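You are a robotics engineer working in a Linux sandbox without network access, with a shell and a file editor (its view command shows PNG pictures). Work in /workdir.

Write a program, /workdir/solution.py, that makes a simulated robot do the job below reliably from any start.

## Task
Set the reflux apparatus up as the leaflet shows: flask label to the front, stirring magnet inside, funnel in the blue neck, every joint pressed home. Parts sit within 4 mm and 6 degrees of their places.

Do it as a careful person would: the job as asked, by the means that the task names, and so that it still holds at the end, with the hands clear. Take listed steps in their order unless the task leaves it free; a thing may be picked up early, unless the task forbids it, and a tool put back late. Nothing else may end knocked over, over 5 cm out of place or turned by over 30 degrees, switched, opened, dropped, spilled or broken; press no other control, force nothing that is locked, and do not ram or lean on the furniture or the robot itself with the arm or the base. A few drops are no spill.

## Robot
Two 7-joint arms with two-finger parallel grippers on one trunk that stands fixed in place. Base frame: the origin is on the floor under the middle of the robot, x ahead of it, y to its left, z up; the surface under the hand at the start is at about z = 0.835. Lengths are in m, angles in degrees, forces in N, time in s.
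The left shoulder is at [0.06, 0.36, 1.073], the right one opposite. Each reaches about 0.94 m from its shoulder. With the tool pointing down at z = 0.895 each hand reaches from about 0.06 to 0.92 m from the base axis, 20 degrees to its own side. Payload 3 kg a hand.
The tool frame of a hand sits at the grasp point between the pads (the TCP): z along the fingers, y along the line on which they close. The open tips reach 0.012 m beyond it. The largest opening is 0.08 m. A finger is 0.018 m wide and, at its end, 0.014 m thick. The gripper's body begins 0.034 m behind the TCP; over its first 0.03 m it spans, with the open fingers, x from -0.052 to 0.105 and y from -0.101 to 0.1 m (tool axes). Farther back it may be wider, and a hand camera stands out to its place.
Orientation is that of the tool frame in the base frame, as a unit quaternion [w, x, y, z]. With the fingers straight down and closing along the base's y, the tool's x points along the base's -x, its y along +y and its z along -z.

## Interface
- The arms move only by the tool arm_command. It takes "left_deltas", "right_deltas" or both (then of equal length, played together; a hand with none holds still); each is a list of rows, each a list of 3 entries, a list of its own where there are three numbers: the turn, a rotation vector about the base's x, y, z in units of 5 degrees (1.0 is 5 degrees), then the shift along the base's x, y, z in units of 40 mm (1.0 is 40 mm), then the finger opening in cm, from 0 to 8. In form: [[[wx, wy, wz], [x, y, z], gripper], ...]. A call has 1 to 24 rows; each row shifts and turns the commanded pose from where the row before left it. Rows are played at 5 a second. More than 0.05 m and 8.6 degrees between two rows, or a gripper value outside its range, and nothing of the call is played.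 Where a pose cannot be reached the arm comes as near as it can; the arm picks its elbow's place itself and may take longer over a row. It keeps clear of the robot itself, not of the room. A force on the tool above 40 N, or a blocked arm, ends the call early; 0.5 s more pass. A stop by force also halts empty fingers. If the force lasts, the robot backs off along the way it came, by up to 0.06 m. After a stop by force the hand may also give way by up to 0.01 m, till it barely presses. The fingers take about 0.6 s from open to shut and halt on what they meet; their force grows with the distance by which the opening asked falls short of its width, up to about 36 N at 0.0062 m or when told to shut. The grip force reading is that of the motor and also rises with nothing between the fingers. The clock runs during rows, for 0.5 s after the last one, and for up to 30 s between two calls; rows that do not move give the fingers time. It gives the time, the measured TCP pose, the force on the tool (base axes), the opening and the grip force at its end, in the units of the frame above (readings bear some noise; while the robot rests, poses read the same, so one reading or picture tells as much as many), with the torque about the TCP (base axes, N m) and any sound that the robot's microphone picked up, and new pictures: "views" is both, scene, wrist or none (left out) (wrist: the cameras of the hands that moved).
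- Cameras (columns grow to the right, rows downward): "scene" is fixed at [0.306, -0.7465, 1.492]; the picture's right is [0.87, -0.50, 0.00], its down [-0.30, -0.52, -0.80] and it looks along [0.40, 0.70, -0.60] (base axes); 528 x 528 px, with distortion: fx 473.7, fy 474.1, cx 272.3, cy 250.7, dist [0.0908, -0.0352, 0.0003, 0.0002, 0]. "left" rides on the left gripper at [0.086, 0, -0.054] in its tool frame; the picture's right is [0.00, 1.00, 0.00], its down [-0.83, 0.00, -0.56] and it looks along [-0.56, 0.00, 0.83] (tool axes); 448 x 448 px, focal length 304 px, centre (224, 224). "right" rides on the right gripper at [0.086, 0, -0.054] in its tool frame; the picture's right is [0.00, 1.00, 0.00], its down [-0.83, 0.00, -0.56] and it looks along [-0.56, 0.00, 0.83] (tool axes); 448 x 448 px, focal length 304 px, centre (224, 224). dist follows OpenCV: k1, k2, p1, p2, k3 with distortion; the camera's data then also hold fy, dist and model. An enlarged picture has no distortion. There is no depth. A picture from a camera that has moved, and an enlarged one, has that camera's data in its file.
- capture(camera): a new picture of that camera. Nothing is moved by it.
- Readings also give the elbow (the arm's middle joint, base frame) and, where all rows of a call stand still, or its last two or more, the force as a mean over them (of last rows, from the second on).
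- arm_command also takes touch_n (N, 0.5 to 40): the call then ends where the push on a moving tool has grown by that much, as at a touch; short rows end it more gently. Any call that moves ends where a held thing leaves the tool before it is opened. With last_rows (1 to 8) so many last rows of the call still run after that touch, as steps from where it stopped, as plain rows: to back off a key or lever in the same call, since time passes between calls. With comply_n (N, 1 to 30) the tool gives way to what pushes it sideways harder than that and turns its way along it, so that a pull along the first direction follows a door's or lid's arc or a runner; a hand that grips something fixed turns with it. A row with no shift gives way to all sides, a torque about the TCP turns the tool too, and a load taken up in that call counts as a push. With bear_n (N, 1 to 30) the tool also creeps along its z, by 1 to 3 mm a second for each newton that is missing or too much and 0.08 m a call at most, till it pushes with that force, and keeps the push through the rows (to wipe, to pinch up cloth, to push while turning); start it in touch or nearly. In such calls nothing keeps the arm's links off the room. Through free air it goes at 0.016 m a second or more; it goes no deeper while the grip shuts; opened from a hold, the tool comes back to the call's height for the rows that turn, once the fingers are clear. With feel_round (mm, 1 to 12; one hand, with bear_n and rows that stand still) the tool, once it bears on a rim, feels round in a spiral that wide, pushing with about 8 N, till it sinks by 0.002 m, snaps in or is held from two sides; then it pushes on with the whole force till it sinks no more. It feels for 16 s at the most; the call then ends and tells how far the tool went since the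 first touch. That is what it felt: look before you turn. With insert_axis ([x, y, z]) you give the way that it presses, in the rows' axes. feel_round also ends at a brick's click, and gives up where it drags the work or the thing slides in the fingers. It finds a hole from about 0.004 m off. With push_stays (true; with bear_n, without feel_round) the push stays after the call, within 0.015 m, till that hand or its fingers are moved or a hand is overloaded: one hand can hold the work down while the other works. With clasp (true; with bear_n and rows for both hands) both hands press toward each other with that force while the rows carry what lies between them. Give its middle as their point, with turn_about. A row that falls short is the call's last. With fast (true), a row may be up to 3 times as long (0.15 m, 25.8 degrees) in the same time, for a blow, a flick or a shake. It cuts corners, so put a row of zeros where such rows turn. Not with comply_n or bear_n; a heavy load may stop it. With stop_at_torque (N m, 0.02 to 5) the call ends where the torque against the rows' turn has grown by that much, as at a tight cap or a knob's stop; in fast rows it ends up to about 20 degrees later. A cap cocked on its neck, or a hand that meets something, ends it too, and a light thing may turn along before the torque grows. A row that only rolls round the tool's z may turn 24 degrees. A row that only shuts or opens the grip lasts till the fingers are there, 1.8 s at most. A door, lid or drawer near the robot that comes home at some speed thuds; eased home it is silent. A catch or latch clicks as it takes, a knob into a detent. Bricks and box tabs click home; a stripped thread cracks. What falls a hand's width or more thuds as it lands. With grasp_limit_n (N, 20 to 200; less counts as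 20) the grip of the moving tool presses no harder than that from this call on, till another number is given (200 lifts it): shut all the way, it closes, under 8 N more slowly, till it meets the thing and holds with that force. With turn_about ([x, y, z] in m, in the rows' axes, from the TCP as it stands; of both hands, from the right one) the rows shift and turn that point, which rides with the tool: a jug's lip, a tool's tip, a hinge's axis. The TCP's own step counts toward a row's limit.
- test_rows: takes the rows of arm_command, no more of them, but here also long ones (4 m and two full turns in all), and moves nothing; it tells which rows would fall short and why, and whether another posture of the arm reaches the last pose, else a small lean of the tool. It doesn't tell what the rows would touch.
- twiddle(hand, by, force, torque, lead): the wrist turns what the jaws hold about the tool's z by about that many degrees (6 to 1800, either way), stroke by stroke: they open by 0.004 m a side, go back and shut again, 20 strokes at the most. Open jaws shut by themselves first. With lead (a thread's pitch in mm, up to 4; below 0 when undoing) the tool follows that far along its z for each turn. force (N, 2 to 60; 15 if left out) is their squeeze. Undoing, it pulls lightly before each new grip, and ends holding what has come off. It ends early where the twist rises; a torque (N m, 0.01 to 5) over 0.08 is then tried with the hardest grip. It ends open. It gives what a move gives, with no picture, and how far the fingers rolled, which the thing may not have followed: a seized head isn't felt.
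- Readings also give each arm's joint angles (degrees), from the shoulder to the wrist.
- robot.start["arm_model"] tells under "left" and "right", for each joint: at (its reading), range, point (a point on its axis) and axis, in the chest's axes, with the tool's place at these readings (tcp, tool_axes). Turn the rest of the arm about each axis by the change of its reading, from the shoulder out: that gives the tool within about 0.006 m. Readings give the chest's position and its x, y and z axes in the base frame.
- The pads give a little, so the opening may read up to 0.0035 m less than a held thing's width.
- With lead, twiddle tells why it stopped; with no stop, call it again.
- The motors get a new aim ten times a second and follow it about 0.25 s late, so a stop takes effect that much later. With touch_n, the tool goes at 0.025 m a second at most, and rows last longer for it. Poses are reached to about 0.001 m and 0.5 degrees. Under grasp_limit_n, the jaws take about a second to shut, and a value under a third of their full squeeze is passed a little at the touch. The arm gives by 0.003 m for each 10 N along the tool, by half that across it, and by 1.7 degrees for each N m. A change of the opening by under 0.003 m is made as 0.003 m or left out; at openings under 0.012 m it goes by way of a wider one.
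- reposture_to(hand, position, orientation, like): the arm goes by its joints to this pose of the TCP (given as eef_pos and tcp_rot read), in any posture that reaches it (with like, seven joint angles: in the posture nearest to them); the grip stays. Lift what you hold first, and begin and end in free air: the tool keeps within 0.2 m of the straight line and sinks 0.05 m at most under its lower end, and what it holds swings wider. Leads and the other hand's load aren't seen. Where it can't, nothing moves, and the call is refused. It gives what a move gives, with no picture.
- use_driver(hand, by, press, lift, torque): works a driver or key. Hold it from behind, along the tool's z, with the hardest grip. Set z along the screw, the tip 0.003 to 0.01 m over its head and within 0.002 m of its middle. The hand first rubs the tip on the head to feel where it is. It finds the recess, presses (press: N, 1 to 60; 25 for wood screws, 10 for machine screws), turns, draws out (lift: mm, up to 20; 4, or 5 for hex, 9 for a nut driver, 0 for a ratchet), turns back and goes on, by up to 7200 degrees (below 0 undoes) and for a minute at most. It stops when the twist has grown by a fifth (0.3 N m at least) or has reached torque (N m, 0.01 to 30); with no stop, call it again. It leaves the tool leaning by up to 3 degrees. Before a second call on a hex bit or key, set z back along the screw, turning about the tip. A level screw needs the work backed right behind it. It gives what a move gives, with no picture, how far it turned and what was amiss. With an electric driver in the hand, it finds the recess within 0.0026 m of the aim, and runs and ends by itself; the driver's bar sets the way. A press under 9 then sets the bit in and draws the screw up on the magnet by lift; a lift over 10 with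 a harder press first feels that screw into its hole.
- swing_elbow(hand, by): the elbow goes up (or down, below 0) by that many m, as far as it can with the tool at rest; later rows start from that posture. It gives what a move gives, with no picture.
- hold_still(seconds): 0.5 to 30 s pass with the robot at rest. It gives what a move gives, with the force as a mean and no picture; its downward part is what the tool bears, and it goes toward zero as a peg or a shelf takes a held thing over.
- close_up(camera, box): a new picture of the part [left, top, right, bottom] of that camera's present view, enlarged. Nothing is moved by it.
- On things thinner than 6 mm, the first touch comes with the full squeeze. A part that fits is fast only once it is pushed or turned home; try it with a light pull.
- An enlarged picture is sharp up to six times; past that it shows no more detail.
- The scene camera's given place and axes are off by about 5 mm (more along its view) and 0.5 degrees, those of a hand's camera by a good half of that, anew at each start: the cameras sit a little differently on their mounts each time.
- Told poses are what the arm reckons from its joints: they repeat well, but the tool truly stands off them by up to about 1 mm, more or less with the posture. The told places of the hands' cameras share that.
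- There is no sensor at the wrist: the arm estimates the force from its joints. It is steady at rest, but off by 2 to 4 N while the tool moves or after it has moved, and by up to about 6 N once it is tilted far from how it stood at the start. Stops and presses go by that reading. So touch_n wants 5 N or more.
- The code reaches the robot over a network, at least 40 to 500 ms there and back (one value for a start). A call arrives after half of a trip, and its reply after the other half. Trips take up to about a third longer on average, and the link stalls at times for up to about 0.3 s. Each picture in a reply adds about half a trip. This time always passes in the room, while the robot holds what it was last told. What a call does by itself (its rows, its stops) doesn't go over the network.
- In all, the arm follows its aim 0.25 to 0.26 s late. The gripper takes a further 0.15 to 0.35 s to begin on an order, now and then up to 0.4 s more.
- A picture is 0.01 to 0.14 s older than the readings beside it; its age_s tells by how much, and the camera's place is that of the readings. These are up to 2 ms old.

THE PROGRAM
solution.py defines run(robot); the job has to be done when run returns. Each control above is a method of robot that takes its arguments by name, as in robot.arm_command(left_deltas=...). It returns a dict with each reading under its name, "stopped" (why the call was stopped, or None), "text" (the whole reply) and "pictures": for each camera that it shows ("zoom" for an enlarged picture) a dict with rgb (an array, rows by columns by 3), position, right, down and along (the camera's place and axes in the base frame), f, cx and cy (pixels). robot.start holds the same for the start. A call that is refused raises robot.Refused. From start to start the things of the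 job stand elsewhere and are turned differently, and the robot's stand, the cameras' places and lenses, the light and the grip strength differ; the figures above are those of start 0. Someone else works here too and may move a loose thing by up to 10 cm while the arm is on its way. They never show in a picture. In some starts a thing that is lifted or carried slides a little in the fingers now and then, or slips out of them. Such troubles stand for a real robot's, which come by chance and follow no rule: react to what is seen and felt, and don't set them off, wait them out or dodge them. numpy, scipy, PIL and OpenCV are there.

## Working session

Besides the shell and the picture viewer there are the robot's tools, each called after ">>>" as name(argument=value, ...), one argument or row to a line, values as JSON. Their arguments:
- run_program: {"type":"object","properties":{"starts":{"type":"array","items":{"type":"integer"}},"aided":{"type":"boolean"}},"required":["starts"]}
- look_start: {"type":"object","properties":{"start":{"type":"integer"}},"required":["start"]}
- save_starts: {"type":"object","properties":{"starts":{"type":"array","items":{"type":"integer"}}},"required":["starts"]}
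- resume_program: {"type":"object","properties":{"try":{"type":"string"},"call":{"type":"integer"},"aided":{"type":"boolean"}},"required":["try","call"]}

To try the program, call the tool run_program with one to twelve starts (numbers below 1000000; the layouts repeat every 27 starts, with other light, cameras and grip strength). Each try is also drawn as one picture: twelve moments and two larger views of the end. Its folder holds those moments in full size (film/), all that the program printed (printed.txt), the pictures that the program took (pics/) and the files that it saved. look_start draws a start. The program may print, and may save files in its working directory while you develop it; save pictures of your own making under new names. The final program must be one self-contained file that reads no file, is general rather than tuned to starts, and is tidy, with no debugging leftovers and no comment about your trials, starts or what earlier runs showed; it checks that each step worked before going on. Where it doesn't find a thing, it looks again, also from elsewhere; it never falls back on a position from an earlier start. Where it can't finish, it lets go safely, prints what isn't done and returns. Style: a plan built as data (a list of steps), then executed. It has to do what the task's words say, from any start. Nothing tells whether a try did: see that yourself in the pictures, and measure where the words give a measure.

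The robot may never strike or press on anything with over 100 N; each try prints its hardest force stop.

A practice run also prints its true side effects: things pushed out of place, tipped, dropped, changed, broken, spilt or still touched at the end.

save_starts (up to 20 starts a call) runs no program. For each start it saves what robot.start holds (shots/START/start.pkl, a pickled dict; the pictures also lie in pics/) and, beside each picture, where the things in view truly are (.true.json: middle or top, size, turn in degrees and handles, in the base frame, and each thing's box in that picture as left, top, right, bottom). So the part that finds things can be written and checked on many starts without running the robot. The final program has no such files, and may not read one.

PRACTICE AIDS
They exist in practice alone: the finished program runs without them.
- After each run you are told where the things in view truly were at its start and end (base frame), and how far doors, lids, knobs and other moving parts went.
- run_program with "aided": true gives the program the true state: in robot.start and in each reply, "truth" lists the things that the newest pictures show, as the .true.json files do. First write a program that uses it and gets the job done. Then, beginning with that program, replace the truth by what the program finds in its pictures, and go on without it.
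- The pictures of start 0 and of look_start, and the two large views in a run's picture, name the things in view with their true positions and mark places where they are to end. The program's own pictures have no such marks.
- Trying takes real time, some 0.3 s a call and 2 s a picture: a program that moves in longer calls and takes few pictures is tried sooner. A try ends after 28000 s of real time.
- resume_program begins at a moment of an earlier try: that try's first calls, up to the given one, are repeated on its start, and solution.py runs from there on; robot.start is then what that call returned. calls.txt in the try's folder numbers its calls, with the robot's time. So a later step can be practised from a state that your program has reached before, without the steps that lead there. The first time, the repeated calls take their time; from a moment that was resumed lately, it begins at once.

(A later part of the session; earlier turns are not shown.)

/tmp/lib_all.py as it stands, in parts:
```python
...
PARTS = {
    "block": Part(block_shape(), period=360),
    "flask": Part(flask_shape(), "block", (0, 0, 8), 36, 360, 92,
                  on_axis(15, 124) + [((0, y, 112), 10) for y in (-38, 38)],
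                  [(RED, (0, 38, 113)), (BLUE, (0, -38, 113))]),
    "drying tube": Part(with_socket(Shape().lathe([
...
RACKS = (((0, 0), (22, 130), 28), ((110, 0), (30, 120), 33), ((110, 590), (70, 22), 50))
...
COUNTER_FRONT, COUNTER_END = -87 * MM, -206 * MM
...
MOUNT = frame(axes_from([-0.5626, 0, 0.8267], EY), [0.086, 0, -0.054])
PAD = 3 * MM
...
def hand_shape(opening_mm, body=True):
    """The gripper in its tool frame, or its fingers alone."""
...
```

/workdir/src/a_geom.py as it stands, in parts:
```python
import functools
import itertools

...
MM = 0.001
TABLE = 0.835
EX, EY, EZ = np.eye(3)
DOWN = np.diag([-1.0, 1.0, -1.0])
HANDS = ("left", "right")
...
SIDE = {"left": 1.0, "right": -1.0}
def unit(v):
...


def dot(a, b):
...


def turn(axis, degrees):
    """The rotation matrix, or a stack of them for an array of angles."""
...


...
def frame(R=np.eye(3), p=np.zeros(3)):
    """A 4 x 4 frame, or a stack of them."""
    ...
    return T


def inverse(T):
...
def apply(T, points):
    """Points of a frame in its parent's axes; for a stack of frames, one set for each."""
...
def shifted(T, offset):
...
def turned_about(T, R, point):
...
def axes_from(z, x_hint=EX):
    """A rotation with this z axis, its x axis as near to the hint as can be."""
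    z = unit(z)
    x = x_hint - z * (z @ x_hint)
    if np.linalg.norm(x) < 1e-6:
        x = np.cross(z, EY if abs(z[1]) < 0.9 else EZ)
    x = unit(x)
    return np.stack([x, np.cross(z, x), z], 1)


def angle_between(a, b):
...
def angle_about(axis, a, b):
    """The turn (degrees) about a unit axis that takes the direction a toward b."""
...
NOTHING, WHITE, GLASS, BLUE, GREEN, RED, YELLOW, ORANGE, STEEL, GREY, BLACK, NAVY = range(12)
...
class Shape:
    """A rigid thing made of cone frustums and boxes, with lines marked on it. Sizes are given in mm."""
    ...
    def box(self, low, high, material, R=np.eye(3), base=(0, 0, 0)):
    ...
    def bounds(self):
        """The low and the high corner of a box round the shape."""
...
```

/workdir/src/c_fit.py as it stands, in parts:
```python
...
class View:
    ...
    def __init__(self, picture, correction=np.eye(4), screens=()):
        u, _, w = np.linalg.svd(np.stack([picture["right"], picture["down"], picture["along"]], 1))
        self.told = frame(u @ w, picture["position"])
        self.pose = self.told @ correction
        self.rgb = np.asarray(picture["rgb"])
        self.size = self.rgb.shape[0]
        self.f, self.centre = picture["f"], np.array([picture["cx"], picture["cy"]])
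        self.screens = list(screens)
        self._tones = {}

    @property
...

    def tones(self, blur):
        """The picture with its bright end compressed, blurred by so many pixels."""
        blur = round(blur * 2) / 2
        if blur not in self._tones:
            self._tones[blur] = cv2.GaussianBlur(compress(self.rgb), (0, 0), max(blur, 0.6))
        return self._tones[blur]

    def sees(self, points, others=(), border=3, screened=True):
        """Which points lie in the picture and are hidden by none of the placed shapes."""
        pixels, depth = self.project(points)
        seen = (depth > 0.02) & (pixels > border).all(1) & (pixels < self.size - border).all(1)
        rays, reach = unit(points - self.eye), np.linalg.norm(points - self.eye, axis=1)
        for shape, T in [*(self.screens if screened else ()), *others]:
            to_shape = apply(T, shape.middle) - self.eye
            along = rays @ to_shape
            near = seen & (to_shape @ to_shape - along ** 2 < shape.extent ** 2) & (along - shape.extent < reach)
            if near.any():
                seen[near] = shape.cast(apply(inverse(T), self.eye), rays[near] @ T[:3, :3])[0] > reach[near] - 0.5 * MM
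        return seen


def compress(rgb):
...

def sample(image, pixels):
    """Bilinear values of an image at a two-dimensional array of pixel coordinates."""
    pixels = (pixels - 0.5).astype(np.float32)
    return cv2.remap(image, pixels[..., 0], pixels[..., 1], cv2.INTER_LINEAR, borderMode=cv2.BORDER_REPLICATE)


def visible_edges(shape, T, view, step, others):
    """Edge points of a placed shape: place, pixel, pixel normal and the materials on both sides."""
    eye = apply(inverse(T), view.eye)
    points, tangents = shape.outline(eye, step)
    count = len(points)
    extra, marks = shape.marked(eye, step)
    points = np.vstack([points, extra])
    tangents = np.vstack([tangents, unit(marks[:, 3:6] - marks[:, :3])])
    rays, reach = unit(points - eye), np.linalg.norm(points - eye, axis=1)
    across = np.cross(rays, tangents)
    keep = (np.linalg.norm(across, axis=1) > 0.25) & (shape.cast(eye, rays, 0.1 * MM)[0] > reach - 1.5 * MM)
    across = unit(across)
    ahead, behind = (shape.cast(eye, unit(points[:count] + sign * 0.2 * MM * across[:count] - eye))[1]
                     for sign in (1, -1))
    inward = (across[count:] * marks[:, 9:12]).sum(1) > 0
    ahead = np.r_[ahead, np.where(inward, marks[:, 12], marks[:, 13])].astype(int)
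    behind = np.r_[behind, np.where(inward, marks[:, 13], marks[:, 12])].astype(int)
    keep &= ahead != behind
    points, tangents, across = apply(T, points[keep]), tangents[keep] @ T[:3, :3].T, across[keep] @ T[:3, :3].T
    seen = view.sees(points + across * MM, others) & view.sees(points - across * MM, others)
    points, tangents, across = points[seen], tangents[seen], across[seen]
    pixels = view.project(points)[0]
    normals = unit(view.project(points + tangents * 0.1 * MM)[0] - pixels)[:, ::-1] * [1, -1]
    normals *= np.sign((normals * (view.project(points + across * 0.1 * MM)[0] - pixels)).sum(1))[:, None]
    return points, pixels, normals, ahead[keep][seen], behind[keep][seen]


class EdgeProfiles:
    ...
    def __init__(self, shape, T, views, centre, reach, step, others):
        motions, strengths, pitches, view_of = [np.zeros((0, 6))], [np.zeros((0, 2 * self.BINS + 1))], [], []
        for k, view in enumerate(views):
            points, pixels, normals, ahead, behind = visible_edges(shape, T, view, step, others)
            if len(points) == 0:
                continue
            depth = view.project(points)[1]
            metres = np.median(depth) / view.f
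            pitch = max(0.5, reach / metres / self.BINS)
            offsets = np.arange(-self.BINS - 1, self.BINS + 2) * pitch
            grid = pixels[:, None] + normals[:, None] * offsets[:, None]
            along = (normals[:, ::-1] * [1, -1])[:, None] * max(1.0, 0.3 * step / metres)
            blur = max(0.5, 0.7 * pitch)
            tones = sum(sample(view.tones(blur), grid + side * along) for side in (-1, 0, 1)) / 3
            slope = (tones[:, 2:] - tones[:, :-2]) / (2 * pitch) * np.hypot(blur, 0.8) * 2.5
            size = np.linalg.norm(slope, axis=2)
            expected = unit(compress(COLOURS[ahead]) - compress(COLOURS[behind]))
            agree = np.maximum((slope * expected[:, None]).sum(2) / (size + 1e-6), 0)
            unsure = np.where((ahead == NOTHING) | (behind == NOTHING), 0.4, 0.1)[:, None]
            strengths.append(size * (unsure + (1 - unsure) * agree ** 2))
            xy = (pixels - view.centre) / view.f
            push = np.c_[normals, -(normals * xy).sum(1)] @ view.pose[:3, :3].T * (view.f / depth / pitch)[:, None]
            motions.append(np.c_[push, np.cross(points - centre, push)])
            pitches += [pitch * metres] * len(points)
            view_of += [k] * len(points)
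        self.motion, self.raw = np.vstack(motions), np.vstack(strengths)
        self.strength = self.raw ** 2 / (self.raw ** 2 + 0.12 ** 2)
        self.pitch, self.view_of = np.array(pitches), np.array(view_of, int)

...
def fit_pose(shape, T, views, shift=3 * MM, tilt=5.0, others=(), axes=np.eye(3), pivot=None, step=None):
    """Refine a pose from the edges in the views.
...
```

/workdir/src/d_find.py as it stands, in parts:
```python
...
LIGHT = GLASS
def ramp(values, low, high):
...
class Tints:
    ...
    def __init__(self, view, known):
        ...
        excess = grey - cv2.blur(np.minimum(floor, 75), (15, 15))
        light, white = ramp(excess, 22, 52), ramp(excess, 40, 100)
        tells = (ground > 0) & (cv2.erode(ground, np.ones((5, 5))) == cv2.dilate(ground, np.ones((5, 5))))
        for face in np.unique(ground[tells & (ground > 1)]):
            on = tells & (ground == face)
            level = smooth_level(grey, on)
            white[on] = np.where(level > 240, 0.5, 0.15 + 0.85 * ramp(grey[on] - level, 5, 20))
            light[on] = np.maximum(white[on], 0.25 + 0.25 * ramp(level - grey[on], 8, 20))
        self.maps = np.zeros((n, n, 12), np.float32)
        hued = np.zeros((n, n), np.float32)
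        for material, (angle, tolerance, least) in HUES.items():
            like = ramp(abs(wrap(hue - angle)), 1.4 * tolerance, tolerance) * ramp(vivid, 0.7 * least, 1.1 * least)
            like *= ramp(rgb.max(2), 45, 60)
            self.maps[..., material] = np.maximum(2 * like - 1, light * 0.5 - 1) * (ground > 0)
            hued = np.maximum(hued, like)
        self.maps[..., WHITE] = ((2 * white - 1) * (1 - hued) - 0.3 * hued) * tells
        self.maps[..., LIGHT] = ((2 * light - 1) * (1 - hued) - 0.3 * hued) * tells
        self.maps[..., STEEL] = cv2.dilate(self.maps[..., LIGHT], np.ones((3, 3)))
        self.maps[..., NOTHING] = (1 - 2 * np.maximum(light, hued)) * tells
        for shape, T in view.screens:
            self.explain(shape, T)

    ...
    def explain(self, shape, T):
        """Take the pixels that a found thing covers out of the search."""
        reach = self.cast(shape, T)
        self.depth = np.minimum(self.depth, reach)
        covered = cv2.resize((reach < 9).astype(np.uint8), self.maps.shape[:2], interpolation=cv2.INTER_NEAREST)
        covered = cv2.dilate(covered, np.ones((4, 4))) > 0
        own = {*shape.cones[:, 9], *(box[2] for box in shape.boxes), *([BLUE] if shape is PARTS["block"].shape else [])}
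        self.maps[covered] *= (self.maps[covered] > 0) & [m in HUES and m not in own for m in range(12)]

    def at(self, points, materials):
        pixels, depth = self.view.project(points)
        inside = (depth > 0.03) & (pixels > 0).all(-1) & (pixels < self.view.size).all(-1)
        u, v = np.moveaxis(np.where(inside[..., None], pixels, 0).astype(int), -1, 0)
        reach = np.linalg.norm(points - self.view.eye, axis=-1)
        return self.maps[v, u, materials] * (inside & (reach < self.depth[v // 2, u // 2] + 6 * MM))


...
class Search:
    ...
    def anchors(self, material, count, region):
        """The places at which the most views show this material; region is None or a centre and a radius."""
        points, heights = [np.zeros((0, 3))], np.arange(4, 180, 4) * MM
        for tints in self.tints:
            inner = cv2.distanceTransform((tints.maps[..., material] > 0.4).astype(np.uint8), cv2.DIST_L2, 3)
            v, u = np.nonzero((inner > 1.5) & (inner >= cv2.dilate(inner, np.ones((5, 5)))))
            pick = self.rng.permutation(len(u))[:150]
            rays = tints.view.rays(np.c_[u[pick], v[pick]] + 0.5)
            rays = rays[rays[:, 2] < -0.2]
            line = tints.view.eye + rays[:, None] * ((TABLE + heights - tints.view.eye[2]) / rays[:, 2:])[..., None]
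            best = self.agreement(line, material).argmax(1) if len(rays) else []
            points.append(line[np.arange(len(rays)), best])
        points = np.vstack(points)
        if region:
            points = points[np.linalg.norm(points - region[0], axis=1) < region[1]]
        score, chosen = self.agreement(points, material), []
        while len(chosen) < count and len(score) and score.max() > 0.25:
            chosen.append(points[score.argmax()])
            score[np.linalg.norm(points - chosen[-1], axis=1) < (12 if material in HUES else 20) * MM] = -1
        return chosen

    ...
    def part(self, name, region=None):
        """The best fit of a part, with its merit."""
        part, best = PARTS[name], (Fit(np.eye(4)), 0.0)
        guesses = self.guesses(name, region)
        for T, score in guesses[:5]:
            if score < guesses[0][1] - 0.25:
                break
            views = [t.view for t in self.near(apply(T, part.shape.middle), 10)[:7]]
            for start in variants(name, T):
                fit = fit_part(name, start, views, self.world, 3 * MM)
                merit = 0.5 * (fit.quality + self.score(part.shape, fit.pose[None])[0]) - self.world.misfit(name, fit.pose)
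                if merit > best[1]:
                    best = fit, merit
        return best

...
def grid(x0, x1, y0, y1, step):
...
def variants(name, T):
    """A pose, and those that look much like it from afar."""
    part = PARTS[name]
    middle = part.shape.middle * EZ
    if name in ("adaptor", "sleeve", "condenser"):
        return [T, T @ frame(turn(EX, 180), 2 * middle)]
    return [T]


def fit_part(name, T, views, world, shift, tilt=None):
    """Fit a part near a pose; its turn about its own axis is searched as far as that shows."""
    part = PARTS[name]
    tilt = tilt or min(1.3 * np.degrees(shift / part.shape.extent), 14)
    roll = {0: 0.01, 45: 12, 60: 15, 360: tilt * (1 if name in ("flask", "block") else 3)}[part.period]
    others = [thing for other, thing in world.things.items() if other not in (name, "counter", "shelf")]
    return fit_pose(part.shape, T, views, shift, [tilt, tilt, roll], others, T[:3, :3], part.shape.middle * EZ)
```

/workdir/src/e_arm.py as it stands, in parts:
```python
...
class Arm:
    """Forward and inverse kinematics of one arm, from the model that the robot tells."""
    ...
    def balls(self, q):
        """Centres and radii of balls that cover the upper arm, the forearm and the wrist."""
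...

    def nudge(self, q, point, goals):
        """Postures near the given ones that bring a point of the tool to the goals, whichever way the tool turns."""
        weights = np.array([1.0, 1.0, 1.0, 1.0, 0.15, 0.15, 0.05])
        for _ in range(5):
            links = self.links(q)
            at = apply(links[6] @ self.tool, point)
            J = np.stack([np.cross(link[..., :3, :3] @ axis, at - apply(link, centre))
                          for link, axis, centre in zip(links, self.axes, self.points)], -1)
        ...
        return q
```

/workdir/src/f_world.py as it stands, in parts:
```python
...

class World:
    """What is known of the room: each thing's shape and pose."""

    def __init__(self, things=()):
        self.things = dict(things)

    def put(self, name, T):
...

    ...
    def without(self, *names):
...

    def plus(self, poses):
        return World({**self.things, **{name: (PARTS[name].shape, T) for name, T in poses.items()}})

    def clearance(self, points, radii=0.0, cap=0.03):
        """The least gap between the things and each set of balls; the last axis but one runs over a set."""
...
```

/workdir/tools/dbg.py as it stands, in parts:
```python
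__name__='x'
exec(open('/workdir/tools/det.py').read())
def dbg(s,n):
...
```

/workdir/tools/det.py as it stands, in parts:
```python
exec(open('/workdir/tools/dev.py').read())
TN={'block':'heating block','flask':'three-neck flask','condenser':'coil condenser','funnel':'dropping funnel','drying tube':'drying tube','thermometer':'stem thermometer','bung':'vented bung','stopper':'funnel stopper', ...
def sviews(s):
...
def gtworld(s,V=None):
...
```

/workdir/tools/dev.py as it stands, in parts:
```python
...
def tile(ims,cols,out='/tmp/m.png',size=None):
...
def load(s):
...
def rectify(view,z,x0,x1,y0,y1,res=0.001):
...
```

View /tmp/m.png

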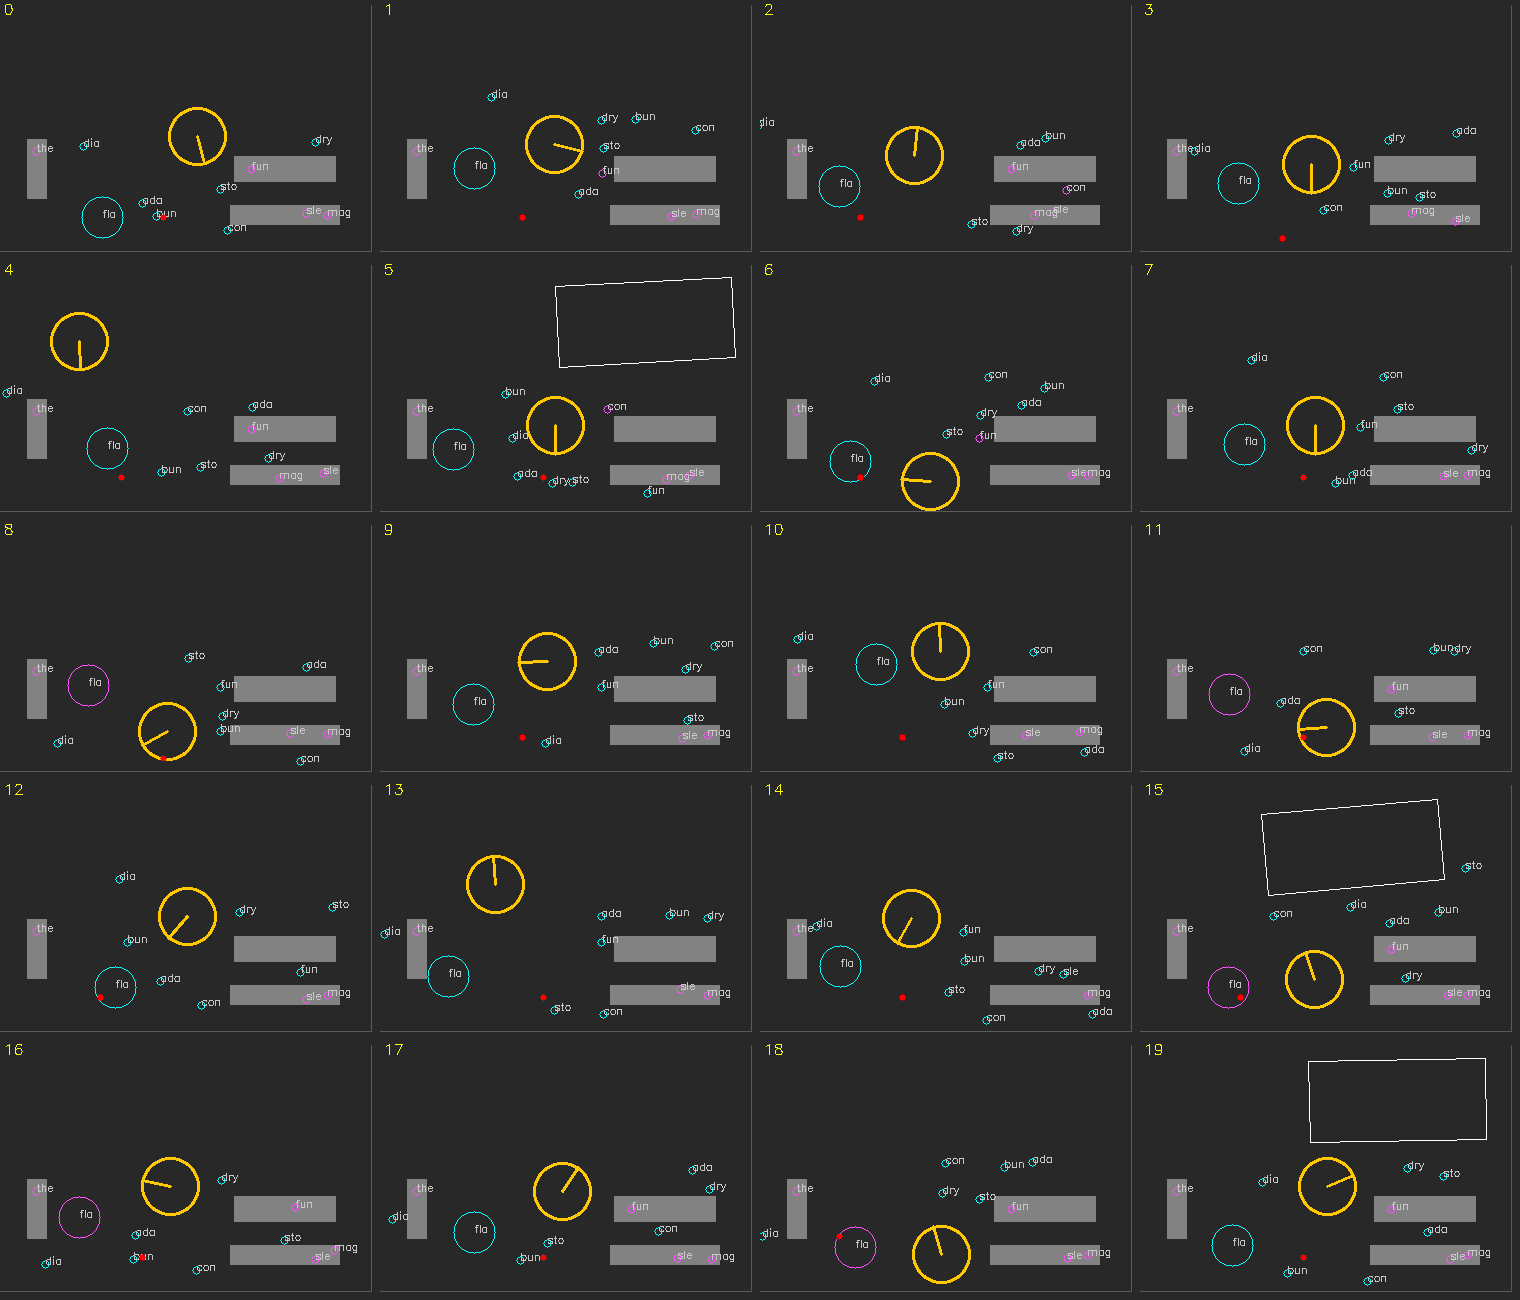

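```bash
cd /workdir && python3 - <<'E'
s=open('src/c_fit.py').read()
s=s.replace("        self._tones = {}\n","")
a=s.index("    def tones(self, blur):");b=s.index("    def sees(")
s=s[:a]+'''    def tones(self, pixels, blur):
        """The blurred picture, its bright end compressed, at a two-dimensional array of pixel coordinates."""
        low = np.clip(pixels.min((0, 1)) - 3 * blur - 2, 0, self.size - 2).astype(int)
        high = np.clip(pixels.max((0, 1)) + 3 * blur + 3, low + 2, self.size).astype(int)
        image = cv2.GaussianBlur(compress(self.rgb[low[1]:high[1], low[0]:high[0]]), (0, 0), max(blur, 0.6))
        at = (pixels - low - 0.5).astype(np.float32)
        return cv2.remap(image, at[..., 0], at[..., 1], cv2.INTER_LINEAR, borderMode=cv2.BORDER_REPLICATE)

'''+s[b:]
a=s.index("def sample(image");b=s.index("def visible_edges")
samp=s[a:b]
s=s[:a]+s[b:]
s=s.replace("            tones = sum(sample(view.tones(blur), grid + side * along) for side in (-1, 0, 1)) / 3\n",
"            tones = view.tones(np.vstack([grid - along, grid, grid + along]), blur).reshape(3, len(grid), -1, 3).mean(0)\n")
open('src/c_fit.py','w').write(s)
open('tools/dev.py','a').write(samp)

s=open('src/d_find.py').read()
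s=s.replace("self.maps = np.zeros((n, n, 12), np.float32)","self.maps = np.zeros((n, n, STEEL + 1), np.float16)")
s=s.replace("cv2.dilate(self.maps[..., LIGHT], np.ones((3, 3)))","cv2.dilate(self.maps[..., LIGHT].astype(np.float32), np.ones((3, 3)))")
s=s.replace("for m in range(12)]","for m in range(STEEL + 1)]")
s=s.replace("return self.maps[v, u, materials] * (inside & (reach < self.depth[v // 2, u // 2] + 6 * MM))","return self.maps[v, u, materials].astype(np.float32) * (inside & (reach < self.depth[v // 2, u // 2] + 6 * MM))")
s=s.replace('''                fit = fit_part(name, start, views, self.world, 3 * MM)
''','''                fit = fit_part(name, start, views, self.world, 3 * MM)
                if (rest := at_rest(name, fit.pose, self.world)) is not None:
                    level = fit_resting(name, rest, views, self.world, 1.5 * MM)
                    fit = level if level.quality > fit.quality - (0.2 if name == "magnet" else 0.04) else fit
''')
a=s.index("def fit_part(")
s=s[:a]+'''def at_rest(name, T, world):
    """The pose near this one in which the part lies or stands level on what is under it, if there is one."""
    part = PARTS[name]
    tilt, middle = angle_between(T[:3, 2], EZ), apply(T, part.shape.middle * EZ)
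    level = min((0, part.lying, 180), key=lambda t: abs(t - tilt))
    if abs(level - tilt) > min(np.degrees((6 if name == "magnet" else 2.5) * MM / part.shape.extent), 35):
        return None
    T = turned_about(T, turn(np.cross(EZ, T[:3, 2] + 1e-9), level - tilt), middle)
    foot = apply(T, part.shape.skin(0.005))[:, 2].min() - world.pose("racks")[2, 3]
    drop = min((foot - height * MM for height in (0, *(rack[2] for rack in RACKS))), key=abs)
    return shifted(T, -drop * EZ) if abs(drop) < 3 * MM else None


def roll_error(name, tilt):
    """How far (degrees) to search a part's turn about its own axis, where its axis is known to this tilt."""
    return {0: 0.01, 45: 12, 60: 12, 360: tilt * (1 if name in ("flask", "block") else 2.5)}[PARTS[name].period]


def screens_for(name, world):
    return [thing for other, thing in world.things.items() if other not in (name, "counter", "shelf")]


def fit_part(name, T, views, world, shift, tilt=None):
    """Fit a part near a pose, free in all directions."""
    shape = PARTS[name].shape
    tilt = tilt or min(1.3 * np.degrees(shift / shape.extent), 14)
    return fit_pose(shape, T, views, shift, [tilt, tilt, roll_error(name, tilt)], screens_for(name, world),
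                    T[:3, :3], shape.middle * EZ)


def fit_resting(name, T, views, world, shift):
    """Fit a part that keeps its height and its tilt."""
    shape, axes = PARTS[name].shape, axes_from(T[:3, 2], EZ)
    tilt, upward = min(1.3 * np.degrees(shift / shape.extent), 12), axes[2] ** 2
    tilts = 0.2 * min(tilt, 4) + upward * tilt
    tilts[2] = roll_error(name, tilt)
    return fit_pose(shape, T, views, 0.5 * MM + (1 - upward) * shift, tilts, screens_for(name, world),
                    axes, shape.middle * EZ)
'''
open('src/d_find.py','w').write(s)

s=open('src/e_arm.py').read()
a=s.index("    def nudge(")
s=s[:a]+'''    def jacobian(self, q, point):
        """The tool's pose, and how each joint shifts a point of the tool (first three rows) and turns it."""
        links = self.links(q)
        T = links[6] @ self.tool
        axes = np.stack([link[..., :3, :3] @ axis for link, axis in zip(links, self.axes)], -2)
        centres = np.stack([apply(link, centre) for link, centre in zip(links, self.points)], -2)
        return T, np.swapaxes(np.concatenate([np.cross(axes, apply(T, point)[..., None, :] - centres), axes], -1), -1, -2)

    def nudge(self, q, point, goals):
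        """Postures near the given ones that bring a point of the tool to the goals, whichever way the tool turns."""
        weights = np.array([1.0, 1.0, 1.0, 1.0, 0.15, 0.15, 0.05])
        for _ in range(5):
            T, J = self.jacobian(q, point)
            q = np.clip(q + least_step(J[..., :3, :], goals - apply(T, point), weights, 1e-3), self.low + 4, self.high - 4)
        return q

    def follow(self, q, goals):
        """The postures to which a short straight move of the tool leads, and their strains."""
        for _ in range(4):
            T, J = self.jacobian(q, np.zeros(3))
            error = np.concatenate([goals[..., :3, 3] - T[..., :3, 3],
                                    0.5 * np.cross(T[..., :3, :3], goals[..., :3, :3], axis=-2).sum(-1)], -1)
            q = q + least_step(J, error, np.ones(7), 2e-4)
        return q, np.where(abs(error).max(-1) < 0.004, self.strain(q), np.inf)


def least_step(J, error, weights, damping):
    """The least joint step (degrees) that removes an error."""
    across = np.swapaxes(J, -1, -2)
    pull = np.linalg.solve((J * weights) @ across + damping * np.eye(J.shape[-2]), error[..., None])
    return np.degrees(weights * (across @ pull)[..., 0])
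'''
open('src/e_arm.py','w').write(s)

s=open('src/a_geom.py').read()
s=s.replace("import functools\n","import collections\nimport functools\n")
s=s.replace("            points = np.vstack(points)\n            self._skin","            points = np.unique(np.vstack(points).round(6), axis=0)\n            self._skin")
s=s.replace("""        x = np.cross(z, EY if abs(z[1]) < 0.9 else EZ)""","""        x = np.cross(z, EY if abs(z[1]) < 0.9 else EZ)""")
open('src/a_geom.py','w').write(s)

s=open('src/f_world.py').read()
s=s.replace('''class World:''','''class Balls:
    """A shape made of balls, in the base frame."""

    def __init__(self, centres, radii):
        self.centres, self.radii = centres, radii
        self.bounds = (centres - radii[:, None]).min(0), (centres + radii[:, None]).max(0)
        self.middle, self.extent = np.mean(self.bounds, 0), np.linalg.norm(self.bounds[1] - self.bounds[0]) / 2

    def distance(self, points):
        squares = dot(points, points)[:, None] - 2 * points @ self.centres.T + dot(self.centres, self.centres)
        return (np.sqrt(np.maximum(squares, 0)) - self.radii).min(1)

    def cast(self, origin, rays):
        along = rays @ (self.centres - origin).T
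        inside = self.radii ** 2 - dot(self.centres - origin, self.centres - origin) + along ** 2
        return np.where((inside > 0) & (along > 0), along - np.sqrt(abs(inside)), 9.0).min(1), None


class World:''')
s=s.replace('''    def plus(self, poses):
        return World({**self.things, **{name: (PARTS[name].shape, T) for name, T in poses.items()}})
''','''    def plus(self, name, T):
        return World({**self.things, name: (PARTS[name].shape, T)})

    def joined(self, things):
        return World({**self.things, **things})
''')
s+='''
    def hand_gap(self, tools, openings):
        """How far the gripper stays from the things at each pose; its body is given 6 mm more than the fingers."""
        spread = np.sign(FINGER_POINTS[:, 1:2]) * EY * np.reshape(openings, (-1, 1, 1)) / 2
        gap = self.clearance(apply(tools, FINGER_POINTS + spread), cap=0.02)
        free = gap > 0
        gap[free] = np.minimum(gap[free], self.clearance(apply(tools[free], BODY_POINTS), 6 * MM, 0.02))
        return gap


FINGER_POINTS = np.concatenate([hand_shape(2, False).skin(0.009)]) 
FINGER_POINTS = FINGER_POINTS - np.sign(FINGER_POINTS[:, 1:2]) * EY * 0.999 * MM
BODY_POINTS = hand_shape(0).skin(0.014)
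BODY_POINTS = BODY_POINTS[BODY_POINTS[:, 2] < -33.5 * MM]
'''
open('src/f_world.py','w').write(s)
E
cat > src/g_plan.py <<'E'


# ---------------------------------------------------------------- planning

SLIM, WIDE = 8 * MM, 20 * MM
HOVER = 0.07
TRUNK = {"trunk": (Shape().box((-200, -200, 0), (200, 200, 1600), NOTHING), np.eye(4))}

# One way to hold a part at a pose. key is the same for grasps that the part's symmetry makes alike;
# away leads from the tool's pose to where the open hand comes from, and rise to where the part is free.
Hold = collections.namedtuple("Hold", "cost hand key grasp width opening tool q away rise")
Grasps = collections.namedtuple("Grasps", "frames widths costs keys")


@functools.cache
def grasps_of(name):
    """The tool frames, in a part's own axes, in which the pads hold it and nothing else of the hand touches it."""
    part, rows = PARTS[name], []
    rolls = np.arange(22.5, 360, 45) if name == "stopper" else np.arange(0.0, 360, 15)
    pitches = (60, 75, 90, 105, 120) if name == "magnet" else (0, 15, 30, 45, 60, 75, 90, 105)
    for kind, ((point, radius), pitch, flip, depth) in enumerate(
            itertools.product(part.grips, pitches, (0, 180), (0, 3, 6))):
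        if (pitch == 0 and flip) or (depth > 0 and radius > 0.014 and name != "dial"):
            continue
        R = turn(EZ, rolls) @ turn(EY, pitch) @ DOWN @ turn(EZ, flip)
        lever = np.linalg.norm(point - part.shape.middle)
        cost = 0.04 * depth + 2.0 * lever * (name != "thermometer") + 0.3 * (np.hypot(*point[:2]) > 0) + 0.002 * pitch
        rows += [(frame(r, point - r[:, 2] * (PAD + depth * MM)), 2 * radius, cost,
                  (kind, roll % part.period if part.period else 0)) for r, roll in zip(R, rolls)]
    frames, widths, costs, keys = zip(*rows)
    alone = World().plus(name, np.eye(4))
    frames, widths, costs = np.array(frames), np.array(widths), np.array(costs)
    fits = np.flatnonzero(alone.hand_gap(frames, widths + 3 * MM) > 0.4 * MM)
    return Grasps(frames[fits], widths[fits], costs[fits], [keys[k] for k in fits])


def chosen(grasps, keys):
    picked = [k for k, key in enumerate(grasps.keys) if key in keys]
    return Grasps(*(column[picked] for column in grasps[:3]), [grasps.keys[k] for k in picked])


def as_held(name, grasp, width):
    """A grasp that the hand has, turned in each way that the part's symmetry allows."""
    period = PARTS[name].period or 10
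    frames = frame(turn(EZ, np.arange(0, 360, period))) @ grasp
    return Grasps(frames, np.full(len(frames), width), np.zeros(len(frames)), [None] * len(frames))


def best_pair(first, second):
    """The cheapest two holds, one of each list, that are the same grasp of the same hand."""
    best = {(hold.hand, hold.key): hold for hold in reversed(second)}
    pairs = [(hold, best[hold.hand, hold.key]) for hold in first if (hold.hand, hold.key) in best]
    return min(pairs, key=lambda pair: pair[0].cost + pair[1].cost, default=None)


class Planner:
    """Grasps, viewpoints and routes that keep the arms clear of what is known."""

    def __init__(self, arms):
        self.arms = arms
        self.rng = np.random.default_rng(2)

    def arm_gap(self, hand, q, world):
        centres, radii = self.arms[hand].balls(q)
        return world.clearance(centres, radii, 0.04)

    def postures(self, hand, world, tools, offsets=()):
        """The easiest posture for each pose from which the tool can also move by each offset, and its cost."""
        arm = self.arms[hand]
        q, cost = arm.postures(tools, 4)
        for offset in (None, *offsets):
            n, k = np.nonzero(np.isfinite(cost))
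            there, strain = q[n, k], 0
            if offset is not None:
                there, strain = arm.follow(there, shifted(tools[n], np.broadcast_to(offset, (len(tools), 3))[n]))
            gap = self.arm_gap(hand, there, world)
            cost[n, k] += np.where(gap > 8 * MM, 0.4 * strain + 0.3 * ramp(gap, 0.04, 0.008), np.inf)
        best = cost.argmin(1)
        return q[np.arange(len(q)), best], cost.min(1)

    def holds(self, name, T, grasps, world, rise, hands=HANDS):
        """The ways to hold a part at a pose and to raise it from there, the cheapest first."""
        world = world.without(name)
        above, with_part = world.without("counter"), world.plus(name, T)
        tools = T @ grasps.frames
        k = np.flatnonzero(tools[:, 2, 2] < 0.3)
        k = k[World({"counter": world.things["counter"]}).hand_gap(tools[k], grasps.widths[k] + WIDE) > 1.5 * MM]
        gap = np.full(len(k), 0.02)
        for height in np.linspace(0, rise, 2 + int(rise / 0.035)):
            gap = np.minimum(gap, above.hand_gap(shifted(tools[k], height * EZ), grasps.widths[k] + SLIM))
            k, gap = k[gap > 1.2 * MM], gap[gap > 1.2 * MM]
        away, opening = np.zeros((len(k), 3)), np.zeros(len(k))
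        for margin, upward in itertools.product((WIDE, SLIM), (False, True)):
            todo = np.flatnonzero(opening == 0)
            way = HOVER * (np.tile(EZ, (len(k), 1)) if upward else -tools[k, :3, 2])
            for share in (0, 0.3, 0.65, 1):
                free = with_part.hand_gap(shifted(tools[k[todo]], share * way[todo]), grasps.widths[k[todo]] + margin)
                todo = todo[free > (np.minimum(gap[todo], 3 * MM) - 0.1 * MM if margin == WIDE and share == 0
                                    else 3 * MM if margin == WIDE else 1.2 * MM)
                            - 1.5 * MM * (tools[k[todo], 2, 3] < TABLE + 0.03) * (share == 0)]
            away[todo], opening[todo] = way[todo], grasps.widths[k[todo]] + margin
        k, gap, away, opening = (column[opening > 0] for column in (k, gap, away, opening))
        base = grasps.costs[k] + 0.8 * ramp(gap, 0.012, 0.001) ** 2 + 0.15 * (opening < grasps.widths[k] + WIDE)
        holds = []
        for hand in hands if len(k) else ():
            q, cost = self.postures(hand, world, tools[k], (away, rise * EZ))
            holds += [Hold(base[i] + 0.6 * cost[i], hand, grasps.keys[k[i]], grasps.frames[k[i]], grasps.widths[k[i]],
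                           opening[i], tools[k[i]], q[i], away[i], rise) for i in np.flatnonzero(np.isfinite(cost))]
        return sorted(holds, key=lambda hold: hold.cost)

    def spots(self, name, T, world, keep_off):
        """Poses in which to put a part down on the counter with room around it, the handiest first."""
        part, room = PARTS[name], world.pose("racks")[:3, 3]
        roll = angle_about(T[:3, 2], axes_from(T[:3, 2], EZ)[:, 0], T[:3, 0]) if part.period == 360 else 0
        lying = axes_from(turn(EY, part.lying) @ EZ, EZ) @ turn(EZ, {"stopper": 22.5}.get(name, roll))
        if name in ("funnel", "condenser"):
            lying = axes_from(EX, EZ) @ turn(EZ, 90 if roll > 0 else -90)
        stands = name in ("flask", "sleeve")
        turns = turn(EZ, np.arange(0, 360, 30))[:, None] @ np.array([lying, np.eye(3)][:1 + stands])
        turns = turns.reshape(-1, 3, 3)
        skin = part.shape.skin(0.008)
        heights = room[2] - (turns @ part.shape.skin(0.003).T)[:, 2].min(1)
        places = room[:2] + grid(-0.04, 0.33, -0.14, 0.7, 0.03)
        others = world.without(name, "counter")
        places = places[others.clearance(np.c_[places, np.full(len(places), TABLE + 0.012)][:, None], cap=0.05) > 0.035]
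        origins = np.c_[-(turns @ (part.shape.middle * EZ))[:, :2], heights]
        poses = frame(turns, np.c_[places, np.zeros(len(places))][:, None] + origins).reshape(-1, 4, 4)
        points = apply(poses, skin[::1 + len(skin) // 120])
        gap = others.joined(keep_off).clearance(points, cap=0.06)
        inside = (points[..., :2].min(1) - room[:2] - (COUNTER_FRONT, COUNTER_END)).min(1)
        middles = apply(poses, part.shape.middle)
        cost = (ramp(gap, 0.06, 0.015) + ramp(inside, 0.06, 0.02) + 3 * np.maximum(middles[:, 0] - 0.66, 0)
                + 1.5 * np.maximum(abs(middles[:, 1]) - 0.3, 0) + 0.1 * self.rng.random(len(poses)))
        order = [k for k in np.argsort(cost) if gap[k] > 0.015 and inside[k] > 0.02]
        uses, picked = collections.Counter(), []
        for k in order:
            if uses[k % len(turns)] < 3 and all(np.linalg.norm(middles[k] - middles[j]) > 0.08
                                                for j in picked if (j - k) % len(turns) == 0):
                uses[k % len(turns)] += 1
                picked.append(k)
        return [(poses[k], cost[k]) for k in picked]

    def relay(self, name, T, picks, seats, world, keep_off):
        """A hold and a spot to put the part down at, from where it can best go on to one of the seats."""
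        grasps, best, found = grasps_of(name), (np.inf, None, None), 0
        now, then = (chosen(grasps, list(dict.fromkeys(hold.key for hold in holds))[:40]) for holds in (picks, seats))
        for pose, cost in self.spots(name, T, world, keep_off):
            if cost > best[0] or found >= 5:
                break
            first = best_pair(picks, self.holds(name, pose, now, world, 0.05))
            if first:
                second = best_pair(self.holds(name, pose, then, world, 0.05), seats)
                found += second is not None
                cost += sum(hold.cost for hold in first) + (sum(hold.cost for hold in second) if second else 20)
                best = min(best, (cost, first[0], pose), key=lambda option: option[0])
        return best

    def viewpoints(self, hand, points, world, screens, distances, elevations):
        """Tool poses from which the hand's camera sees the points: costs, bearings, poses and postures."""
        target, cameras, bearings, costs = np.mean(points, 0), [], [], []
        for bearing, elevation in itertools.product(range(0, 360, 15), elevations):
            R = turn(EZ, bearing) @ turn(EY, elevation) @ axes_from(EX, -EY)
            eye = target - distances[0] * R[:, 2]
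            hidden = np.mean(first_hits(screens.values(), eye, unit(points - eye))
                             < np.linalg.norm(points - eye, axis=1) - 4 * MM)
            behind = target + R[:, 2] * (target[2] - TABLE) / -R[2, 2]
            glare = not on_counter(world, behind) or np.min(first_hits(
                [world.things[name] for name in ("leaflet", "balance", "racks")], target, R[None, :, 2])) < 9
            if hidden < 0.5:
                for distance, roll in itertools.product(distances, (0, 45, -45, 90, -90, 135, -135, 180)):
                    cameras.append(frame(R @ turn(EZ, roll), target - distance * R[:, 2]))
                    bearings.append(bearing)
                    costs.append(4 * hidden + 0.5 * glare + 2 * (distance - distances[0]))
        tools = np.reshape(cameras, (-1, 4, 4)) @ inverse(MOUNT)
        gap = world.hand_gap(tools, 0.08)
        k = np.flatnonzero(gap > 0.018)
        q, strain = self.postures(hand, world, tools[k])
        fine = np.isfinite(strain)
        return (np.array(costs)[k] + strain)[fine], np.array(bearings)[k][fine], tools[k][fine], q[fine]

    def view_sets(self, hand, q_now, points, world, screens, distances=(0.24, 0.31), elevations=(20, 35, 50)):
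        """Pairs of viewpoints that look from well apart, the best first."""
        costs, bearings, tools, q = self.viewpoints(hand, points, world, screens, distances, elevations)
        k = np.argsort(costs + 0.002 * abs(q - q_now).max(1))[:400]
        costs, bearings, tools, q = costs[k], bearings[k], tools[k], q[k]
        apart = abs(np.sin(np.radians(bearings[:, None] - bearings)))
        total = (costs[:, None] + costs + 2.5 * (1 - apart) + 0.004 * abs(q[:, None] - q).max(2)
                 + 0.002 * abs(q - q_now).max(1)[:, None] + np.where(apart < 0.45, np.inf, 0))
        pairs = []
        while len(pairs) < 6 and total.size and np.isfinite(total.min()):
            i, j = np.unravel_index(total.argmin(), total.shape)
            pairs.append([(tools[i], q[i]), (tools[j], q[j])])
            total[np.ix_(abs(q - q[i]).max(1) < 40, abs(q - q[j]).max(1) < 40)] = np.inf
        return pairs

    def route(self, hand, start, goal, world, opening, load=None):
        """Postures that lead from one posture to another, with the load (points in tool axes) kept low."""
        arm = self.arms[hand]
        point = np.zeros(3) if load is None else load.mean(0)
        ends = apply(arm.pose(np.array([start, goal])), point)
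        s = np.linspace(0, 1, int(np.clip(abs(goal - start).max() / 4 + np.linalg.norm(ends[1] - ends[0]) / 0.02, 8, 70)))
        arch = np.minimum(np.sin(np.pi * s) * 1.8, 1)[:, None]
        eased = (s * s * (3 - 2 * s))[:, None]

        def gaps(q):
            tools = arm.pose(q)
            gap = np.minimum(world.hand_gap(tools, opening), self.arm_gap(hand, q, world.without("trunk")))
            return gap if load is None else np.minimum(gap, world.clearance(apply(tools, load), cap=0.02))

        first, last = gaps(np.array([start, goal])) - 2.5 * MM
        best = (-np.inf, None)
        bulges = [(0, 0, lift) for lift in (0, 0.03, 0.06, 0.1)]
        bulges += [(-back, side, lift) for lift in (0, 0.05, 0.1, 0.16, 0.24) for back in (0, 0.08, 0.16)
                   for side in (0, 0.08 * SIDE[hand], -0.08 * SIDE[hand]) if back or side or lift > 0.1]
        for k, bulge in enumerate(bulges + list(self.rng.uniform((-0.25, -0.2, 0), (0.05, 0.2, 0.3), (80, 3)))):
            swing = self.rng.standard_normal(7) * (0, 0, 20, 0, 35, 25, 35) * (k >= len(bulges))
            share = eased if k else s[:, None]
            q = start + (goal - start) * share + np.sin(np.pi * s)[:, None] * swing
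            q = arm.nudge(q, point, ends[0] + (ends[1] - ends[0]) * share + arch * bulge)
            q[0], q[-1] = start, goal
            if abs(np.diff(q, axis=0)).max() > 20:
                continue
            run = np.r_[0, np.cumsum(np.linalg.norm(np.diff(apply(arm.pose(q), point), axis=0), axis=1))]
            need = np.minimum(0.017, np.minimum(first + 0.15 * run, last + 0.15 * (run[-1] - run)))
            spare = (gaps(q) - need).min()
            if spare >= 0:
                return q
            best = max(best, (spare, q), key=lambda option: option[0])
        return best[1] if best[0] > -6 * MM else None


def first_hits(things, eye, rays):
    """The distance along each ray to the first of the placed shapes."""
    return np.min([shape.cast(apply(inverse(T), eye), rays @ T[:3, :3])[0] for shape, T in things]
                  + [np.full(len(rays), 9.0)], 0)


def on_counter(world, point):
    x, y = point[:2] - world.pose("racks")[:2, 3]
    return COUNTER_FRONT < x < 0.5 and COUNTER_END < y < 1.2
E
cat > tools/plan.py <<'E'
__name__='x'
exec(open('/workdir/tools/det.py').read())
ORDER=['flask','dial','magnet','adaptor','sleeve','thermometer','funnel','stopper','condenser','drying tube','bung']
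def start_of(s): return pickle.load(open(f'/workdir/shots/{s}/start.pkl','rb'))
def sim(s,X,Y):
    W,G=gtworld(s);st=start_of(s);P=Planner({h:Arm(st,h) for h in HANDS})
    for n,T in G.items(): W.put(n,T)
    room=W.pose('racks')[:3,3]
    W.put('block',frame(turn(EZ,180),room+[X,Y,0]));out='%d (%.2f %.2f)'%(s,*W.pose('block')[:2,3])
    for n in ORDER:
        t0=time.time();part=PARTS[n];seat=W.pose(part.host)@part.seat
        if n=='magnet': seat=W.pose('flask')@frame(axes_from(EY,EZ),[0,0,.145])
        g=grasps_of(n);T=W.pose(n)
        if not part.period: T=frame(axes_from(T[:3,2],EZ),T[:3,3])
        seats=P.holds(n,seat,g,W,part.dip+.02);picks=P.holds(n,T,g,W,.06)
        pr=best_pair(picks,seats)
        def d(h): return '%s%d/%.1f'%(h.hand[0],angle_between(h.tool[:3,2],-EZ),h.cost)
        out+=' | %s '%n[:4]
        if pr: out+=d(pr[0])+'>'+d(pr[1])
        if not seats: out+='NOSEAT'
        elif not picks: out+='NOPICK'
        elif not pr or pr[0].cost+pr[1].cost>2.5:
            c,h,pose=P.relay(n,T,picks,seats,W,{});out+=' RELAY %.1f'%c
        out+=' %.0fs'%(time.time()-t0)
        W.put(n,seat if n!='magnet' else W.pose('flask')@frame(p=[0,0,.02]))
    print(out,flush=True)
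if 'X' in sys.argv:
    X,Y=map(float,sys.argv[sys.argv.index('X')+1:])
    for s in sys.argv[1:sys.argv.index('X')]: sim(int(s),X,Y)
E
OMP_NUM_THREADS=1 python3 -W ignore tools/plan.py 0 1 X 0.05 0.3
```

```text
0 (0.68 0.01) | flas l54/0.2>l45/0.3 3s | dial l15/0.5>l90/0.5 3s | magn r0/1.2>r0/0.6 0s | adap NOPICK 3s | slee r3/0.4>r0/0.2 4s | ther l13/0.0>l14/0.0 9s | funn r0/0.1>r0/0.2 4s | stop r16/0.5>r75/0.6 2s | cond NOPICK 2s | dryi NOPICK 2s | bung NOPICK 5s
1 (0.68 -0.04) | flas r47/0.5>r45/0.5 1s | dial NOPICK 2s | magn r0/1.1>r0/0.6 0s | adap NOPICK 1s | slee r1/0.3>r0/0.2 3s | ther l14/0.0>l14/0.0 7s | funn r0/0.1>r0/0.1 3s | stop NOPICK 2s | cond NOPICK 1s | dryi r0/0.3>r90/0.3 2s | bung r2/0.2>r75/0.4 6s
```

```bash
cd /workdir && cat > /tmp/t.py <<'E'
__name__='x'
exec(open('/workdir/tools/plan.py').read())
print(len(FINGER_POINTS),len(BODY_POINTS),{n:len(grasps_of(n).keys) for n in ORDER})
ims=[]
for s in range(12):
    W,G=gtworld(s);st=start_of(s);P=Planner({h:Arm(st,h) for h in HANDS});D,V=sviews(s)
    for n,T in G.items(): W.put(n,T)
    out=str(s)
    for n in ORDER:
        part=PARTS[n];g=grasps_of(n);T=W.pose(n)
        if not part.period: T=frame(axes_from(T[:3,2],EZ),T[:3,3])
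        picks=P.holds(n,T,g,W,.06)
        out+=' %s %d/%.1f'%(n[:4],len(picks),picks[0].cost if picks else 9)
        if not picks:
            c=apply(T,part.shape.middle);v=min([v for v in V if v.sees(c[None],border=40)[0]],key=lambda v:np.linalg.norm((v.eye-c)[:2]))
            im=rectify(v,TABLE+.015,c[0]-.1,c[0]+.1,c[1]-.1,c[1]+.1,0.0008);im=np.nan_to_num(im).astype(np.uint8).copy()
            cv2.putText(im,'%d %s'%(s,n),(3,14),0,0.5,(255,255,0));ims.append(im)
        del W.things[n]
    print(out)
tile(ims,6)
E
OMP_NUM_THREADS=1 python3 -W ignore /tmp/t.py
```

```text
344 1147 {'flask': 846, 'dial': 2160, 'magnet': 720, 'adaptor': 2160, 'sleeve': 2160, 'thermometer': 2160, 'funnel': 1464, 'stopper': 1080, 'condenser': 1471, 'drying tube': 1704, 'bung': 3240}
0 flas 259/0.2 dial 25/0.3 magn 2/1.2 adap 52/0.5 slee 410/0.3 ther 949/0.0 funn 886/0.1 stop 0/9.0 cond 40/0.3 dryi 0/9.0 bung 137/0.1
1 flas 280/0.2 dial 0/9.0 magn 2/1.1 adap 20/0.3 slee 607/0.3 ther 973/0.0 funn 917/0.1 stop 0/9.0 cond 0/9.0 dryi 8/0.8 bung 24/0.2
2 flas 476/0.2 dial 0/9.0 magn 0/9.0 adap 0/9.0 slee 59/0.5 ther 1260/0.0 funn 557/0.1 stop 21/0.3 cond 790/0.2 dryi 0/9.0 bung 0/9.0
3 flas 450/0.1 dial 0/9.0 magn 2/1.2 adap 0/9.0 slee 524/0.3 ther 805/0.0 funn 6/0.8 stop 0/9.0 cond 30/0.3 dryi 2/0.9 bung 43/0.2
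4 flas 434/0.2 dial 0/9.0 magn 2/1.2 adap 0/9.0 slee 504/0.3 ther 1186/0.0 funn 691/0.1 stop 21/0.4 cond 24/0.2 dryi 0/9.0 bung 146/0.1
5 flas 98/0.6 dial 0/9.0 magn 2/1.1 adap 40/0.3 slee 530/0.3 ther 957/0.0 funn 282/0.1 stop 48/0.3 cond 744/0.2 dryi 0/9.0 bung 22/0.5
6 flas 429/0.2 dial 0/9.0 magn 0/9.0 adap 0/9.0 slee 504/0.3 ther 1265/0.0 funn 778/0.1 stop 6/0.4 cond 12/0.4 dryi 12/0.3 bung 48/0.2
7 flas 102/0.6 dial 22/0.2 magn 0/9.0 adap 20/0.5 slee 415/0.3 ther 957/0.0 funn 4/1.0 stop 0/9.0 cond 0/9.0 dryi 16/0.3 bung 94/0.2
8 flas 423/0.1 dial 84/0.2 magn 0/9.0 adap 0/9.0 slee 423/0.3 ther 752/0.0 funn 0/9.0 stop 0/9.0 cond 0/9.0 dryi 4/0.9 bung 45/0.2
9 flas 419/0.2 dial 88/0.3 magn 2/1.2 adap 3/1.1 slee 518/0.3 ther 965/0.0 funn 8/0.6 stop 0/9.0 cond 2/0.6 dryi 0/9.0 bung 24/0.2
10 flas 24/0.8 dial 0/9.0 magn 0/9.0 adap 0/9.0 slee 413/0.3 ther 963/0.0 funn 0/9.0 stop 0/9.0 cond 6/0.5 dryi 54/0.3 bung 73/0.2
11 flas 419/0.1 dial 180/0.2 magn 2/1.1 adap 24/0.5 slee 503/0.3 ther 944/0.0 funn 875/0.1 stop 0/9.0 cond 13/0.4 dryi 16/0.3 bung 26/0.2
```

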